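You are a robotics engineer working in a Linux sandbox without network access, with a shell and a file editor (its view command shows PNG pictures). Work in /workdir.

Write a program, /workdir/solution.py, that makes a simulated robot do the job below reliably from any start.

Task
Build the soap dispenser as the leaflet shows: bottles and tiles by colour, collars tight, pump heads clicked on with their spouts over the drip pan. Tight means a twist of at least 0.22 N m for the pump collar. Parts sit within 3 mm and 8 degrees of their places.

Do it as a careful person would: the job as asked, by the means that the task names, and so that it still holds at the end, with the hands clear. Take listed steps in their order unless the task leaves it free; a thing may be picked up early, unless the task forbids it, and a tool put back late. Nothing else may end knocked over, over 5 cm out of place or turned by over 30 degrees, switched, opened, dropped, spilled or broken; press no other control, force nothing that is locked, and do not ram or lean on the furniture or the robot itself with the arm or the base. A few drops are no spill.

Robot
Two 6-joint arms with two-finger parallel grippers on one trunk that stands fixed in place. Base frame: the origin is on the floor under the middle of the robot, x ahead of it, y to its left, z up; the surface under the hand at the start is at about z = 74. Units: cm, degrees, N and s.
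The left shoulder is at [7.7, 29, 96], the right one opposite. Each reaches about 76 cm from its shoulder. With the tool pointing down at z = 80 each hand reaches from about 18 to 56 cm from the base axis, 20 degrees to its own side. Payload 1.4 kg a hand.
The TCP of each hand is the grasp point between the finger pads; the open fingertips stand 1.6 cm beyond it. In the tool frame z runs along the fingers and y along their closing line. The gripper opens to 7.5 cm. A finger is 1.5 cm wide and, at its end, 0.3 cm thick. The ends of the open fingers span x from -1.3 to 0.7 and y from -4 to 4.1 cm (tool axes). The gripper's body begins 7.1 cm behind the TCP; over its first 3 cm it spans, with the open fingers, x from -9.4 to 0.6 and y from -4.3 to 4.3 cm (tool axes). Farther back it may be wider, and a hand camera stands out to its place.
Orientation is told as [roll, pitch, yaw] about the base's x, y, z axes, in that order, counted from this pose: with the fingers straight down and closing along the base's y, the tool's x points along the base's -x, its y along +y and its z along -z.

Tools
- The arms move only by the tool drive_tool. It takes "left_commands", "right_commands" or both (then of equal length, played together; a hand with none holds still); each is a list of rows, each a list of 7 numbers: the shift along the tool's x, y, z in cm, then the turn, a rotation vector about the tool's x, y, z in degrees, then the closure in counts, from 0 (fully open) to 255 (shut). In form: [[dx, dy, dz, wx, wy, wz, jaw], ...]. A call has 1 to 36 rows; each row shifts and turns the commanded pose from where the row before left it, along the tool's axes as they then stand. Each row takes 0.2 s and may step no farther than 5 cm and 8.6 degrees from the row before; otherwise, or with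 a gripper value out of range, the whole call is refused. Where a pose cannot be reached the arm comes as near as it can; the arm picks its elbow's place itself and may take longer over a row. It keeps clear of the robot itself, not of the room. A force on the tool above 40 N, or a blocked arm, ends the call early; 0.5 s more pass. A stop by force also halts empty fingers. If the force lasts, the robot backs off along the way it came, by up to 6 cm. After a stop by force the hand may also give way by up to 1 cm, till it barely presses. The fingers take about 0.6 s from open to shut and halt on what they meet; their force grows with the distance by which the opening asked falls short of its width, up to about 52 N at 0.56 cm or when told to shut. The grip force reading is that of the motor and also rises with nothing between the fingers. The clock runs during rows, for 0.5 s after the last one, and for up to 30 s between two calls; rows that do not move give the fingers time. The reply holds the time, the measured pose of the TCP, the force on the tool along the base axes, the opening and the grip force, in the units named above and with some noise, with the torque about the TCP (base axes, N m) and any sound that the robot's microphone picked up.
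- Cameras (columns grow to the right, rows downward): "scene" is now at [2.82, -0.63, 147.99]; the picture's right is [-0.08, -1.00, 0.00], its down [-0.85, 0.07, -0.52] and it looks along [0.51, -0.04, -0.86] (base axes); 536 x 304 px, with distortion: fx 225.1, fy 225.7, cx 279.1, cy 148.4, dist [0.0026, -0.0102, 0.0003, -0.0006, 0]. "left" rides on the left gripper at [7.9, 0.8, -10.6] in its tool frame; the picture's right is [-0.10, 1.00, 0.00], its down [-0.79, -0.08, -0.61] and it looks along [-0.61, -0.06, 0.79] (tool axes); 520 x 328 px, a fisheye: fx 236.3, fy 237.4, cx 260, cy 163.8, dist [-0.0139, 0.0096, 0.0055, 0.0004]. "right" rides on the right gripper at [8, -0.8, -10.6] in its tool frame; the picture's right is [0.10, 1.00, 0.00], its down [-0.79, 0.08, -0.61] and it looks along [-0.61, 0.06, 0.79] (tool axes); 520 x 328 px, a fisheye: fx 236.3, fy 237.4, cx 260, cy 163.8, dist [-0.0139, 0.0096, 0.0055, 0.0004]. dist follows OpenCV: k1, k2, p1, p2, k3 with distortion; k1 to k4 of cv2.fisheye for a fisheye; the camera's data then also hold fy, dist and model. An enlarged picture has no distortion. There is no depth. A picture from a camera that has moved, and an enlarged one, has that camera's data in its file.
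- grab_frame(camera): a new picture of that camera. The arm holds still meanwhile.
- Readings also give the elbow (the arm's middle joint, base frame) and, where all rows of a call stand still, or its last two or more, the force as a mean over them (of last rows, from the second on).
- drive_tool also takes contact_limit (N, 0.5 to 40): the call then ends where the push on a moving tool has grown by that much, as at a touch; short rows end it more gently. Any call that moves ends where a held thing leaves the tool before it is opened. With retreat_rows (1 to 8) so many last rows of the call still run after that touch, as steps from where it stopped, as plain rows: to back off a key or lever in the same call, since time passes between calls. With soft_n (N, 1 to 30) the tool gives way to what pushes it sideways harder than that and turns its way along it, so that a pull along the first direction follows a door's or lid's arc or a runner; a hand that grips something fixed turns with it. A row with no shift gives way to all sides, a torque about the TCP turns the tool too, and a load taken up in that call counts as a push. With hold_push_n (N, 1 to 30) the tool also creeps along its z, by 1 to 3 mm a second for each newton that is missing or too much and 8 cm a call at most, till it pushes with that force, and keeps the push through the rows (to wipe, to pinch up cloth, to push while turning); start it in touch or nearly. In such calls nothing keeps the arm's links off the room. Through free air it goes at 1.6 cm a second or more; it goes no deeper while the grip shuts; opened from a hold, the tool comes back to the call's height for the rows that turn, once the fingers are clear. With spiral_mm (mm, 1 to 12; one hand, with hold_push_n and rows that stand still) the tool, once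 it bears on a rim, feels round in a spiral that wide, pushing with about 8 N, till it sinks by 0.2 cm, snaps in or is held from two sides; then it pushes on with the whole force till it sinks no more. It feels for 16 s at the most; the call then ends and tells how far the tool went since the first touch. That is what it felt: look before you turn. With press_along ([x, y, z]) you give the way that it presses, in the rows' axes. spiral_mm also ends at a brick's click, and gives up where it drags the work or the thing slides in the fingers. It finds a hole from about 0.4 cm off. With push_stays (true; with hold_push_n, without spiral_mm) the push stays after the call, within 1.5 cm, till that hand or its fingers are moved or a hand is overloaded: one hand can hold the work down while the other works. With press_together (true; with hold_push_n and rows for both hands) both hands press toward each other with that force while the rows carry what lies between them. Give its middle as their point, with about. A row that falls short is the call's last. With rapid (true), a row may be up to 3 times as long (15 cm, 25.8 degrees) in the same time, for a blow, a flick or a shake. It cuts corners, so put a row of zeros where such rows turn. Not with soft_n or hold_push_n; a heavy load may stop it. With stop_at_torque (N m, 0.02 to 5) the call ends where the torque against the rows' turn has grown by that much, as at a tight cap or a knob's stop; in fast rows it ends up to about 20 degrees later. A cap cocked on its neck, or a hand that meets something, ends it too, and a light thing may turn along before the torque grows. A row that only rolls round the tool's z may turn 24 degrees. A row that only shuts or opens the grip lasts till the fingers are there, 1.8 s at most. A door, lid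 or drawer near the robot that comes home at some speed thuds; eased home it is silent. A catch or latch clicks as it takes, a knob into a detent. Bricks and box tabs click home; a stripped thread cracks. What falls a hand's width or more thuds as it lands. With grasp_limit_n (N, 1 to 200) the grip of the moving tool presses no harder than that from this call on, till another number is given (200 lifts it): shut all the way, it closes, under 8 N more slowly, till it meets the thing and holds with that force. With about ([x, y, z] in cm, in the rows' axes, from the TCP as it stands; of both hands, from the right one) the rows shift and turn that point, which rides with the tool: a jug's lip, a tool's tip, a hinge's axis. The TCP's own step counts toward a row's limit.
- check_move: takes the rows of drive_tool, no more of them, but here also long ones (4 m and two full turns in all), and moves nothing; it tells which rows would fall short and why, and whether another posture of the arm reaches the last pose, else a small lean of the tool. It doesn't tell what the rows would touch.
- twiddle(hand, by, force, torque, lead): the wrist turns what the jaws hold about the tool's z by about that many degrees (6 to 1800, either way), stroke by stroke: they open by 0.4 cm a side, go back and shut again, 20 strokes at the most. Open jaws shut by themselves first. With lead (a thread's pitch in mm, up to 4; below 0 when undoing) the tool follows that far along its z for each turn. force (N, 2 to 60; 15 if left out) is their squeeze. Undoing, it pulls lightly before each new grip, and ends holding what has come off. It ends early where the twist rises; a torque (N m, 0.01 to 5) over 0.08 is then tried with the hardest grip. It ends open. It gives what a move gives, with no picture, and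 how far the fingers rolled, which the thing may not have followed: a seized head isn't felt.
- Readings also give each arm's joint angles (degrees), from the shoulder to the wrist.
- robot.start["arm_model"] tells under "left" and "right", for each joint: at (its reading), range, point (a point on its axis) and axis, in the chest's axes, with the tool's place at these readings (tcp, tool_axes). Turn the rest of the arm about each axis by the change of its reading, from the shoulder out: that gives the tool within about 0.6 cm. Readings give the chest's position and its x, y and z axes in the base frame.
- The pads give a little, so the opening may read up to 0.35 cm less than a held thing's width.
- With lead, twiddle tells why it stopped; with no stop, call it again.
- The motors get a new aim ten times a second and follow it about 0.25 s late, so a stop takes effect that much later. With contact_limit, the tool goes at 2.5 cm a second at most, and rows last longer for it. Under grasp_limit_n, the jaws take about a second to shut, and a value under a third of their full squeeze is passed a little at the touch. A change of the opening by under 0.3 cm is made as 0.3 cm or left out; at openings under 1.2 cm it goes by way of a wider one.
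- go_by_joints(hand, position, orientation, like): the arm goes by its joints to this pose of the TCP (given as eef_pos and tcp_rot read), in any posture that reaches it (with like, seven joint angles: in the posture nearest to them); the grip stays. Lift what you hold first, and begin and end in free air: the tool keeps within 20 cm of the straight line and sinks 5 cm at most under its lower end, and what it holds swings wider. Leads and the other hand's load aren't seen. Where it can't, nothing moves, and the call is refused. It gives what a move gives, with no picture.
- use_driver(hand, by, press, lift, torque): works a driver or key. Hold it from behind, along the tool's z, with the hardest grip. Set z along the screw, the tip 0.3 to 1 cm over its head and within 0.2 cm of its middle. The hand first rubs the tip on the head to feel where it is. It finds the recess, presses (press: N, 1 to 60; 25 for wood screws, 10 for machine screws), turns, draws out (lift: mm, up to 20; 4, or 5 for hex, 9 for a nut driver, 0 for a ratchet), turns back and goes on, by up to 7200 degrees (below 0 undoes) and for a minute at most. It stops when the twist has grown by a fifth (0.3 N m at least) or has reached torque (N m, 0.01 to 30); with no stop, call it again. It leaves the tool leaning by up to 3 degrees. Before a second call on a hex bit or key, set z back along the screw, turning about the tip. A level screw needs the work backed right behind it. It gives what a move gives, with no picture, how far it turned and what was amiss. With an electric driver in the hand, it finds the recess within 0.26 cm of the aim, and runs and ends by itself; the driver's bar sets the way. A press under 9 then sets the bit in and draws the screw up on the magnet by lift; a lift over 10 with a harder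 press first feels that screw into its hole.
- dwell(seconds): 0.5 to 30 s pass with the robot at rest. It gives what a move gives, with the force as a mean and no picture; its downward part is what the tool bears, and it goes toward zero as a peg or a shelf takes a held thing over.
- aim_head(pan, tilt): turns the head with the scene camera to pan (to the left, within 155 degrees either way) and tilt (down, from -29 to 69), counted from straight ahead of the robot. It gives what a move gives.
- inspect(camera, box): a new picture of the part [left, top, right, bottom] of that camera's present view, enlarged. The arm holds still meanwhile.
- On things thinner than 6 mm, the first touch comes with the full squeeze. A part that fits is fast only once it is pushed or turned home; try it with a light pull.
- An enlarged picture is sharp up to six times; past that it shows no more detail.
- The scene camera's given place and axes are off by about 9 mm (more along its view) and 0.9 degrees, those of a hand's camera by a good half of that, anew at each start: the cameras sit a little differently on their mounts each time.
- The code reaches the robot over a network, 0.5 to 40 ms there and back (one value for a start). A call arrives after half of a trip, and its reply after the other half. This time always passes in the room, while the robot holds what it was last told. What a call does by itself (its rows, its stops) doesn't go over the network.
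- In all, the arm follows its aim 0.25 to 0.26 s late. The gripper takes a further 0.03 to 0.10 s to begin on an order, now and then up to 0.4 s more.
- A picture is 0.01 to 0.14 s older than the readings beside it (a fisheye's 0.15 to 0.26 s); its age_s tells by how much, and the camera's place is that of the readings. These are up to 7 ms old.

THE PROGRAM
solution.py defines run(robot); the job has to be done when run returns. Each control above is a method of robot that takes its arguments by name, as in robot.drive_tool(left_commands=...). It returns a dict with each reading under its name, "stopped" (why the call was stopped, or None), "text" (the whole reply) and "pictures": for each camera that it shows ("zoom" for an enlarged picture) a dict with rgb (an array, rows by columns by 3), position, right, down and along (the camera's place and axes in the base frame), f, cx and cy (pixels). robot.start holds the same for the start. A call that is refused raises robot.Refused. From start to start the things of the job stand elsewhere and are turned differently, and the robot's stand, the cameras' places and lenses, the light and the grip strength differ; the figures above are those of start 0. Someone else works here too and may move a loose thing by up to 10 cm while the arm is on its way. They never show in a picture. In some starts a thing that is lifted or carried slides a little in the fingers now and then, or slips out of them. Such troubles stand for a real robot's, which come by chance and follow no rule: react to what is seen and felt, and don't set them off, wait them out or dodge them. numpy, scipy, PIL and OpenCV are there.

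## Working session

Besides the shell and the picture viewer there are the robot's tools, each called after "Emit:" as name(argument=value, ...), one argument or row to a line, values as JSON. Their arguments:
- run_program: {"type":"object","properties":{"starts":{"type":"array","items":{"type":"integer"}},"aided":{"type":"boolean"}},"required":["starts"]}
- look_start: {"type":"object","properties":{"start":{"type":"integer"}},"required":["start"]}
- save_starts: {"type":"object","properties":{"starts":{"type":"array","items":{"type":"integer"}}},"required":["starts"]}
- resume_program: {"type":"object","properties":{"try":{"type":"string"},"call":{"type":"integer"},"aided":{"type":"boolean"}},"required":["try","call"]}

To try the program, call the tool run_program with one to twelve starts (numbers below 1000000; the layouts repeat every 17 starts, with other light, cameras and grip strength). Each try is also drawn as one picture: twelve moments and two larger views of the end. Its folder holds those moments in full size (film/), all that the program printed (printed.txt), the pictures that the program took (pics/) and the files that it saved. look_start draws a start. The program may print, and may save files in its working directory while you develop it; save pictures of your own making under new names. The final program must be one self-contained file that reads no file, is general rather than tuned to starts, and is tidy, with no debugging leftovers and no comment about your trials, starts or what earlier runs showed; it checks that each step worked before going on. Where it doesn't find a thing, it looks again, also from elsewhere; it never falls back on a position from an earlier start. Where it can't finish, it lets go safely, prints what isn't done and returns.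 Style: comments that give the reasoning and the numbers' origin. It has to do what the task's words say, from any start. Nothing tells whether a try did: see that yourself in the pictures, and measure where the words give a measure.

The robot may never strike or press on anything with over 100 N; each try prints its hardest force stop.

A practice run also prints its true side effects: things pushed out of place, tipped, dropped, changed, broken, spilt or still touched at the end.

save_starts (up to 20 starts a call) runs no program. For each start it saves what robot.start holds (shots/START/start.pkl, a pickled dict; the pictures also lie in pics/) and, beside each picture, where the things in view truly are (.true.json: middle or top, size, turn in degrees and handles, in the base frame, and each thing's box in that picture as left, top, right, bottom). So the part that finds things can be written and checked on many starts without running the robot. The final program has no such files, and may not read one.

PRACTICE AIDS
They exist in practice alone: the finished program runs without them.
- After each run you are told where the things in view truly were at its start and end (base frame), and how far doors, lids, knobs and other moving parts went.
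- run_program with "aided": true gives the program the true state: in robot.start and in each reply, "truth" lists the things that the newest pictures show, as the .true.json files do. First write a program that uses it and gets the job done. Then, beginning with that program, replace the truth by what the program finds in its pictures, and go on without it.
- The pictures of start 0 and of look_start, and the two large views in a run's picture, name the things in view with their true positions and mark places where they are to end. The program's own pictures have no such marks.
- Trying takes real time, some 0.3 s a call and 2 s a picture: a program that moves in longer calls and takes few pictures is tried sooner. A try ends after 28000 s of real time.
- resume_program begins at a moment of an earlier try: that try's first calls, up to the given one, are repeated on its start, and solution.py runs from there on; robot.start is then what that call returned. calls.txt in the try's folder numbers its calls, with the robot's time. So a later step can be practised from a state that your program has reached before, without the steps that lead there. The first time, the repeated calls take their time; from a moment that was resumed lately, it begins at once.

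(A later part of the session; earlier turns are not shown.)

```bash
cd /workdir && cat src/vision.py; ls tmp
```

```text
# ----------------------------------------------------------------------------
# Seeing: solids are projected into pictures and moved until their outlines fit
# ----------------------------------------------------------------------------

# Typical colours (RGB). Only ratios across an edge are used, so exposure and colour cast drop
# out. None stands for a look that cannot be foretold (mirrors, holes, the room).
PAINTS = dict(other=None, chrome=None, mat=(140, 102, 74), table=(165, 158, 136),
              marble=(190, 188, 180), dark=(56, 56, 58), green=(55, 150, 80), pink=(225, 135, 175),
              orange=(230, 130, 48), white=(205, 205, 205), wood=(205, 172, 110),
              steel=(165, 165, 165))
COLOURS = ('green', 'pink', 'orange')
PAINT = {name: i for i, name in enumerate(PAINTS)}
# How much a surface's brightness and its two colour ratios vary with shading (logarithms).
SHADING = np.array([0.35, 0.09, 0.09])


def tint(rgb):
    """Brightness, red/green and blue/green as logarithms; the 12 calms the grain in the dark."""
    c = np.log(np.asarray(rgb, np.float32) + 12)
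    return np.stack([c.mean(-1), c[..., 0] - c[..., 1], c[..., 2] - c[..., 1]], -1)


TINTS = np.array([tint(c) if c else [np.nan] * 3 for c in PAINTS.values()])


class Solid:
    """A convex solid, with points spread along its edges. A mute one only hides things."""

    def __init__(self, corners, paint, mute=False, spacing=0.25):
        self.corners = np.asarray(corners, float)
        self.paint, self.mute = PAINT[paint], mute
        hull = ConvexHull(self.corners)
        faces = hull.equations
        self.planes = np.unique(faces.round(6), axis=0)
        self.box = np.array(list(itertools.product(*zip(self.corners.min(0), self.corners.max(0)))))
        self.middle = self.box.mean(0)
        self.radius = np.linalg.norm(self.corners - self.middle, axis=1).max()
        f, k = np.nonzero(hull.neighbors > np.arange(len(faces))[:, None])
        g = hull.neighbors[f, k]
        bent = (faces[f, :3] * faces[g, :3]).sum(1) < 0.99999
        f, g, k = f[bent], g[bent], k[bent]
        a, b = hull.simplices[f, (k + 1) % 3], hull.simplices[f, (k + 2) % 3]
        length = np.linalg.norm(self.corners[b] - self.corners[a], axis=1)
        count = np.maximum(1, (length / spacing).round().astype(int))
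        edge = np.repeat(np.arange(len(a)), count)
        self.share = (np.concatenate([np.arange(n) for n in count]) + 0.5) / count[edge]
        self.ends = a[edge], b[edge]
        step = self.corners[b[edge]] - self.corners[a[edge]]
        self.points = self.corners[a[edge]] + self.share[:, None] * step
        self.tangents = step / length[edge, None]
        self.lengths = (length / count)[edge]
        self.normals = faces[f[edge], :3], faces[g[edge], :3]
        self.sharp = (self.normals[0] * self.normals[1]).sum(1) < 0.6

    def hit(self, eye, rays):
        """How far along each unit ray the solid is met (inf for a miss)."""
        depth = np.full(len(rays), np.inf)
        to = self.middle - eye
        near = np.nonzero(to @ to - np.maximum(rays @ to, 0) ** 2 < self.radius ** 2)[0]
        if len(near):
            slope = rays[near] @ self.planes[:, :3].T
            slope[np.abs(slope) < 1e-9] = 1e-9
            t = -(self.planes[:, :3] @ eye + self.planes[:, 3]) / slope
            enter = np.where(slope < 0, t, -np.inf).max(1)
            leave = np.where(slope > 0, t, np.inf).min(1)
            depth[near] = np.where((enter < leave) & (enter > 0), enter, np.inf)
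        return depth

    def distance(self, points):
        """How far the points lie outside the solid (somewhat more off its edges)."""
        return (points @ self.planes[:, :3].T + self.planes[:, 3]).max(-1)


def clearance(points, bodies, enough=2.0):
    """For each set of points (sets x points x 3): its distance from the bodies, up to enough."""
    flat = points.reshape(-1, 3)
    gap = np.full(len(flat), enough)
    for solids, T in bodies:
        corners = apply(T, np.vstack([s.box for s in solids]))
        near = np.nonzero(((flat > corners.min(0) - enough) & (flat < corners.max(0) + enough)).all(1))[0]
        local = apply(inv(T), flat[near])
        for s in solids if len(near) else ():
            close = ((local > s.box[0] - enough) & (local < s.box[-1] + enough)).all(1)
            gap[near[close]] = np.minimum(gap[near[close]], s.distance(local[close]))
    return gap.reshape(points.shape[:-1]).min(-1)


def cast(bodies, eye, rays):
    """Distance to, paint of and number of the first body (solids, pose) along each ray."""
    depth = np.full(len(rays), np.inf)
    paint, owner = np.zeros(len(rays), int), np.full(len(rays), -1)
    for n, (solids, T) in enumerate(bodies):
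        local_eye, local_rays = apply(inv(T), eye), rays @ T[:3, :3]
        for solid in solids:
            d = solid.hit(local_eye, local_rays)
            first = d < depth
            depth[first], paint[first], owner[first] = d[first], solid.paint, n
    return depth, paint, owner


class View:
    """A picture with its lens; T is the camera's pose (x right, y down, z along the view)."""

    def __init__(self, picture, T=None):
        self.rgb = np.ascontiguousarray(picture['rgb'])
        self.image = cv2.GaussianBlur(self.rgb.astype(np.float32), (0, 0), 0.7)
        u, _, vt = np.linalg.svd(np.array([picture[k] for k in ('right', 'down', 'along')], float).T)
        self.T = pose(picture['position'], u @ vt) if T is None else T
        self.focal = np.array([picture['f'], picture.get('fy', picture['f'])], float)
        self.centre = np.array([picture['cx'], picture['cy']], float) - 0.5  # to pixel middles
        self.fisheye = picture.get('model') == 'fisheye'
        self.dist = np.array(picture.get('dist', np.zeros(5)), float)
        self.size = np.array(self.rgb.shape[1::-1])

    def project(self, points):
        P = apply(inv(self.T), points)
        k = self.dist
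        if self.fisheye:
            r = np.hypot(P[..., 0], P[..., 1]) + 1e-9
            t = np.arctan2(r, P[..., 2])
            t = t * (1 + t ** 2 * (k[0] + t ** 2 * (k[1] + t ** 2 * (k[2] + t ** 2 * k[3]))))
            return P[..., :2] * (t / r)[..., None] * self.focal + self.centre
        x, y = np.moveaxis(P[..., :2] / np.maximum(P[..., 2:], 1e-3), -1, 0)
        r2 = np.minimum(x * x + y * y, 2.5)
        gain = 1 + r2 * (k[0] + r2 * (k[1] + r2 * k[4]))
        xy = np.stack([x * gain + 2 * k[2] * x * y + k[3] * (r2 + 2 * x * x),
                       y * gain + 2 * k[3] * x * y + k[2] * (r2 + 2 * y * y)], -1)
        return xy * self.focal + self.centre

    def rays(self, pixels):
        """Unit directions (base frame) through pixels."""
        xy = (np.asarray(pixels, float).reshape(-1, 2) - self.centre) / self.focal
        k = self.dist
        if self.fisheye:
            t = bent = np.linalg.norm(xy, axis=1) + 1e-9
            for _ in range(8):
                t = bent / (1 + t ** 2 * (k[0] + t ** 2 * (k[1] + t ** 2 * (k[2] + t ** 2 * k[3]))))
            d = np.c_[xy * (np.sin(t) / bent)[:, None], np.cos(t)]
        else:
            if k.any():
                xy = cv2.undistortPoints(xy[:, None], np.eye(3), k)[:, 0]
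            d = np.c_[xy, np.ones(len(xy))]
        return (d / np.linalg.norm(d, axis=1)[:, None]) @ self.T[:3, :3].T

    def shows(self, pixels, margin=3):
        inside = ((pixels > margin) & (pixels < self.size - 1 - margin)).all(-1)
        if self.fisheye:  # the picture is black outside a circle as wide as itself
            inside &= np.linalg.norm(pixels - self.centre, axis=-1) < self.size[0] / 2 - 12
        return inside


def outline(view, bodies, others, creases=False, gap=5.0, whole=False):
    """The points, about gap pixels apart, at which the bodies should show an edge in the view:
    their rims, and on request the creases between two faces and what lies off the picture."""
    eye, parts = view.T[:3, 3], []
    for n, (solids, T) in enumerate(bodies):
        local_eye = apply(inv(T), eye)
        for s in solids:
            if s.mute:
                continue
            sight = s.points - local_eye
            a, b = ((normal * sight).sum(1) for normal in s.normals)
            crease = creases & s.sharp & (a < 0) & (b < 0)
            k = np.nonzero((a * b < 0) | crease)[0]
            out = s.normals[0][k] * np.abs(b[k, None]) - s.normals[1][k] * (a * np.sign(b))[k, None]
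            parts.append(np.c_[apply(T, s.points[k]), s.tangents[k] @ T[:3, :3].T, out @ T[:3, :3].T,
                               s.lengths[k], np.tile([s.paint, n], (len(k), 1)), crease[k]])
    rows = np.vstack(parts)
    rows = rows[view.shows(view.project(rows[:, :3])) | whole]
    P, out = rows[:, :3], rows[:, 6:9] / np.linalg.norm(rows[:, 6:9], axis=1)[:, None]
    uv = view.project(P)
    along = (view.project(P + 0.01 * rows[:, 3:6]) - uv) / 0.01
    span = np.linalg.norm(along, axis=1) + 1e-9
    across = np.c_[along[:, 1], -along[:, 0]] / span[:, None]
    across *= np.sign(((view.project(P + 0.01 * out) - uv) * across).sum(1))[:, None]
    # Thin the points out where they crowd in the picture.
    run = np.floor(np.cumsum(np.minimum(span * rows[:, 9] / gap, 1)))
    keep = np.diff(run, prepend=0) > 0
    rows, uv, across = rows[keep], uv[keep], across[keep]
    n = len(rows)
    if n:
        probes = np.vstack([uv - 0.3 * across, uv - 2 * across, uv + 0.7 * across, uv + 2.5 * across])
        depth, paint, owner = (a.reshape(4, n) for a in cast(bodies + others, eye, view.rays(probes)))
        distance = np.linalg.norm(rows[:, :3] - eye, axis=1)
        own = rows[:, 10].astype(int)
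        rim = (paint[2] != own) & (depth[2] > distance - 0.25)
        crease = (owner[2] == rows[:, 11]) & (np.abs(depth[[0, 2]] - distance).max(0) < 0.15)
        keep = ((paint[0] == own) & (paint[1] == own) & (owner[0] == rows[:, 11]) & (paint[2] == paint[3])
                & (depth[0] > distance - 0.6) & np.where(rows[:, 12] > 0, crease, rim))
        rows, uv, across, beyond = rows[keep], uv[keep], across[keep], paint[2][keep]
    else:
        beyond = np.zeros(0, int)
    return dict(points=rows[:, :3], uv=uv, across=across, paint=rows[:, 10].astype(int),
                beyond=beyond, body=rows[:, 11].astype(int), crease=rows[:, 12] > 0)


def edge_marks(view, edges, reach):
    """For each outline point and each pixel step across it (-reach..reach): how well the picture
    shows the expected edge there (0..1), and that edge's exact offset."""
    steps = np.arange(-reach - 3, reach + 4, dtype=np.float32)
    line = edges['uv'][:, None] + steps[:, None] * edges['across'][:, None]
    side = edges['across'][:, None, ::-1] * [1, -1]
    colour = sum(cv2.remap(view.image, (line + k * side).astype(np.float32), None, cv2.INTER_LINEAR,
                           borderMode=cv2.BORDER_REPLICATE) for k in (-1.5, 0, 1.5)) / 3
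    slope = np.linalg.norm(colour[:, 2:] - colour[:, :-2], axis=2)
    before, here, after = slope[:, 1:-3], slope[:, 2:-2], slope[:, 3:-1]
    peak = (here >= before) & (here > after) & view.shows(line[:, 3:-3])
    offset = steps[3:-3] + np.clip(0.5 * (after - before) / (2 * here - before - after + 1e-6), -0.5, 0.5)
    tints = tint(colour)
    inner, outer = tints[:, 1:-5], tints[:, 5:-1]
    expected = TINTS[edges['beyond']] - TINTS[edges['paint']]
    contrast = ((expected / SHADING) ** 2).sum(1)
    known = np.nan_to_num(contrast) > 2
    weights = np.nan_to_num(expected / SHADING ** 2 / np.maximum(contrast, 1e-6)[:, None])
    right_way = np.clip((((outer - inner) * weights[:, None]).sum(2) - 0.1) / 0.35, 0, 1)
    # The inner side should have about the solid's own colour, whatever lies beyond it.
    unlike = np.linalg.norm((np.array([inner, outer]) - TINTS[edges['paint']][:, None]) / [1.3, 0.4, 0.4], axis=3)
    like = np.clip(2 - 1.2 * np.nan_to_num(unlike), 0.15, 1)
    marks = np.clip((here - 4) / 14, 0, 1) * like[0] * np.where(known[:, None], right_way, 0.7)
    # A crease is a fainter step between two shades of the solid's colour.
    crease = edges['crease']
    marks[crease] = (0.8 * np.clip((here - 2) / 6, 0, 1) * like[0] * like[1])[crease]
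    # A vivid solid is told by its hue alone (1 for its own, 0 for grey), which light and shade hardly
    # change. Gloss can pale a face to 0.2, so a rim also has to have the background's hue beyond it.
    vivid = np.isin(edges['paint'], [PAINT[c] for c in COLOURS])
    hue = TINTS[edges['paint'][vivid], None, 1:]
    inside, outside, background = ((x[vivid, :, 1:] * hue).sum(2) / (hue ** 2).sum(2)
                                   for x in (inner, outer, TINTS[edges['beyond'], None]))
    rim = (np.clip((inside - outside - 0.08) / 0.17, 0, 1) * np.clip((inside - 0.1) / 0.2, 0, 1) * np.clip((0.85 - outside) / 0.2, 0, 1)
           * np.clip((np.nan_to_num(background, nan=0.15) + 0.5 - outside) / 0.35, 0.3, 1))
    fold = np.clip((np.minimum(inside, outside) - 0.05) / 0.15, 0, 1) * np.clip((np.maximum(inside, outside) - 0.4) / 0.2, 0, 1)
    marks[vivid] = np.clip((here[vivid] - 2) / 8, 0, 1) * np.where(crease[vivid, None], 0.9 * fold, rim)
    return peak * marks, offset


def nudge(delta, pivot):
    """The motion by delta (cm, degrees) in the frame pivot, as a transform of the base frame."""
    return pivot @ twist(delta) @ inv(pivot)


def sensitivity(view, edges, pivot):
    """Pixels that each outline point moves across its edge per unit of nudge."""
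    return np.stack([((view.project(apply(nudge(0.01 * unit, pivot), edges['points'])) - edges['uv'])
                      * edges['across']).sum(1) / 0.01 for unit in np.eye(6)], 1)


def spread(sigma):
    return np.diag(np.asarray(sigma, float) ** 2)


class Fit:
    """Moves bodies as one until their outlines lie on the views' edges.

    prior is the covariance of that motion in the frame pivot. Results: motion; cov; support, the
    share of the expected rim that is there; count, the points it rests on; score, to compare fits.
    """
    PIXEL_ERROR = 2.0  # an edge is good to half a pixel, but the 16 or so points along it err alike

    def __init__(self, views, bodies, others, pivot, prior, small=False, rounds=3, tries=3000):
        # A small part needs its creases too, as a glossy face can look like the background.
        self.caution = 0.008 if small else 0.004
        self.pivot, self.delta, self.cov = pivot, np.zeros(6), prior
        self.support, self.count, self.score = 0.0, 0, 0.0
        self.firmness = np.linalg.inv(prior + 1e-10 * np.eye(6))
        for n in range(rounds):
            moved = [(solids, self.motion @ T) for solids, T in bodies]
            seen = [(v, outline(v, moved, others, small)) for v in views]
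            self.seen = seen = [(v, e) for v, e in seen if len(e['uv'])]
            if sum(len(e['uv']) for _, e in seen) < 8:
                self.support, self.count, self.score, self.cov = 0.0, 0, 0.0, prior
                return
            J = np.vstack([sensitivity(v, e, self.motion @ pivot) for v, e in seen])
            scatter = np.percentile(np.sqrt(np.einsum('ij,jk,ik->i', J, prior, J)), 85)
            reach = int(np.clip(3 * scatter + 3, 5, (60, 12, 5)[min(n, 2)]))
            marks, offsets = (np.vstack(x) for x in zip(*(edge_marks(v, e, reach) for v, e in seen)))
            starts = self.search(J, marks, prior, tries) if n == 0 else [np.zeros(6)]
            widths = (3, 2, 1.4, 1, 1) if n < 2 else (1.2, 1, 0.8, 0.8)
            best = max((self.settle(J, marks, offsets, step, widths) for step in starts),
                       key=lambda result: result[0])
            self.score, step, self.cov, self.found = best
            self.delta = self.delta + step
        rim = ~np.concatenate([e['crease'] for _, e in seen])
        self.support, self.count = self.found[rim].sum() / max(rim.sum(), 1), int(self.found.sum())

    @property
    def motion(self):
        return nudge(self.delta, self.pivot)

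    def search(self, J, marks, prior, tries):
        """Good starting motions: random ones are scored, and the best are varied ever less."""
        rng = np.random.default_rng(0)
        some = rng.permutation(len(J))[:300]
        J, marks = J[some].astype(np.float32), marks[some].astype(np.float32)
        reach = marks.shape[1] // 2
        root = np.linalg.cholesky(prior + 1e-10 * np.eye(6))
        # Later rounds vary each direction by about the same number of pixels.
        stiffness = J.T @ J / len(J)
        pool = np.vstack([np.zeros(6), rng.standard_normal((tries, 6)) @ root.T])
        for width in (max(reach / 8, 2.5), max(reach / 14, 2), 2, 1.5):
            blurred = np.zeros((len(J), 2 * reach + 3), np.float32)
            for k in range(-int(2 * width), int(2 * width) + 1):
                lo, hi = max(0, k), 2 * reach + 1 + min(0, k)
                part = blurred[:, 1 + lo:1 + hi]
                np.maximum(part, marks[:, lo - k:hi - k] * math.exp(-0.5 * (k / width) ** 2), out=part)
            where = np.clip(np.rint(pool.astype(np.float32) @ J.T) + reach + 1, 0, 2 * reach + 2)
            score = blurred[np.arange(len(J)), where.astype(int)].mean(1)
            score -= self.caution * np.einsum('ij,jk,ik->i', pool, self.firmness, pool)
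            best = pool[np.argsort(-score)[:40]]
            vary = np.linalg.cholesky(np.linalg.inv(3 * self.firmness + 3 * stiffness / width ** 2))
            pool = np.repeat(best, tries // 80, axis=0)
            pool = np.vstack([best, pool + rng.standard_normal(pool.shape) @ vary.T])
        return [np.zeros(6), *best[[0, 3, 10, 25, 39]]]

    def settle(self, J, marks, offsets, step, widths):
        """Least squares on the likeliest edge near each point, with ever less tolerance."""
        rows = np.arange(len(J))
        for width in widths:
            miss = offsets - (J @ step)[:, None]
            likely = marks / (1 + (miss / (1.5 * width)) ** 2) ** 2
            pick = likely.argmax(1)
            w = likely[rows, pick]
            scale = 1 / self.PIXEL_ERROR ** 2
            cov = np.linalg.inv(self.firmness + scale * (J.T * w) @ J)
            step = cov @ (scale * (J.T * w) @ offsets[rows, pick] - self.firmness @ self.delta)
        total = self.delta + step
        found = (marks * (np.abs(offsets - (J @ step)[:, None]) < 1.5)).max(1) > 0.2
        return w.mean() - self.caution * total @ self.firmness @ total, step, cov, found
G0.pkl
G1.pkl
G2-0.5.pkl
G20.pkl
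Gf.pkl
a.png
a.txt
aid.py
b.png
b.txt
ba.py
cal5.pkl
cal6.pkl
cal9.pkl
chk.py
ck.py
dbg.py
e1.py
e10.py
e11.py
e12.py
e2.py
e3.py
e4.py
e5.py
e6.py
e7.py
e8.py
e9.py
ed.py
explib.py
geo_old.py
load.py
m.jpg
m.png
o.txt
o1.txt
o2.txt
ov.sh
pano0.jpg
pano1.jpg
pano10.jpg
pano11.jpg
pano12.jpg
pano13.jpg
pano14.jpg
pano2.jpg
pano3.jpg
pano4.jpg
pano5.jpg
pano6.jpg
pano7.jpg
pano8.jpg
reach.py
rect.py
s2.sh
sec.sh
shapes.py
sy.sh
t1.py
t10.py
t11.py
t12.py
t13.py
t14.py
t15.py
t16.py
t17.py
t18.py
t19.py
t2.py
t20.py
t21.py
t22.py
t23.py
t24.py
t25.py
t26.py
t3.py
t4.py
t5.py
t6.py
t7.py
t8.py
t9.py
x.py
```

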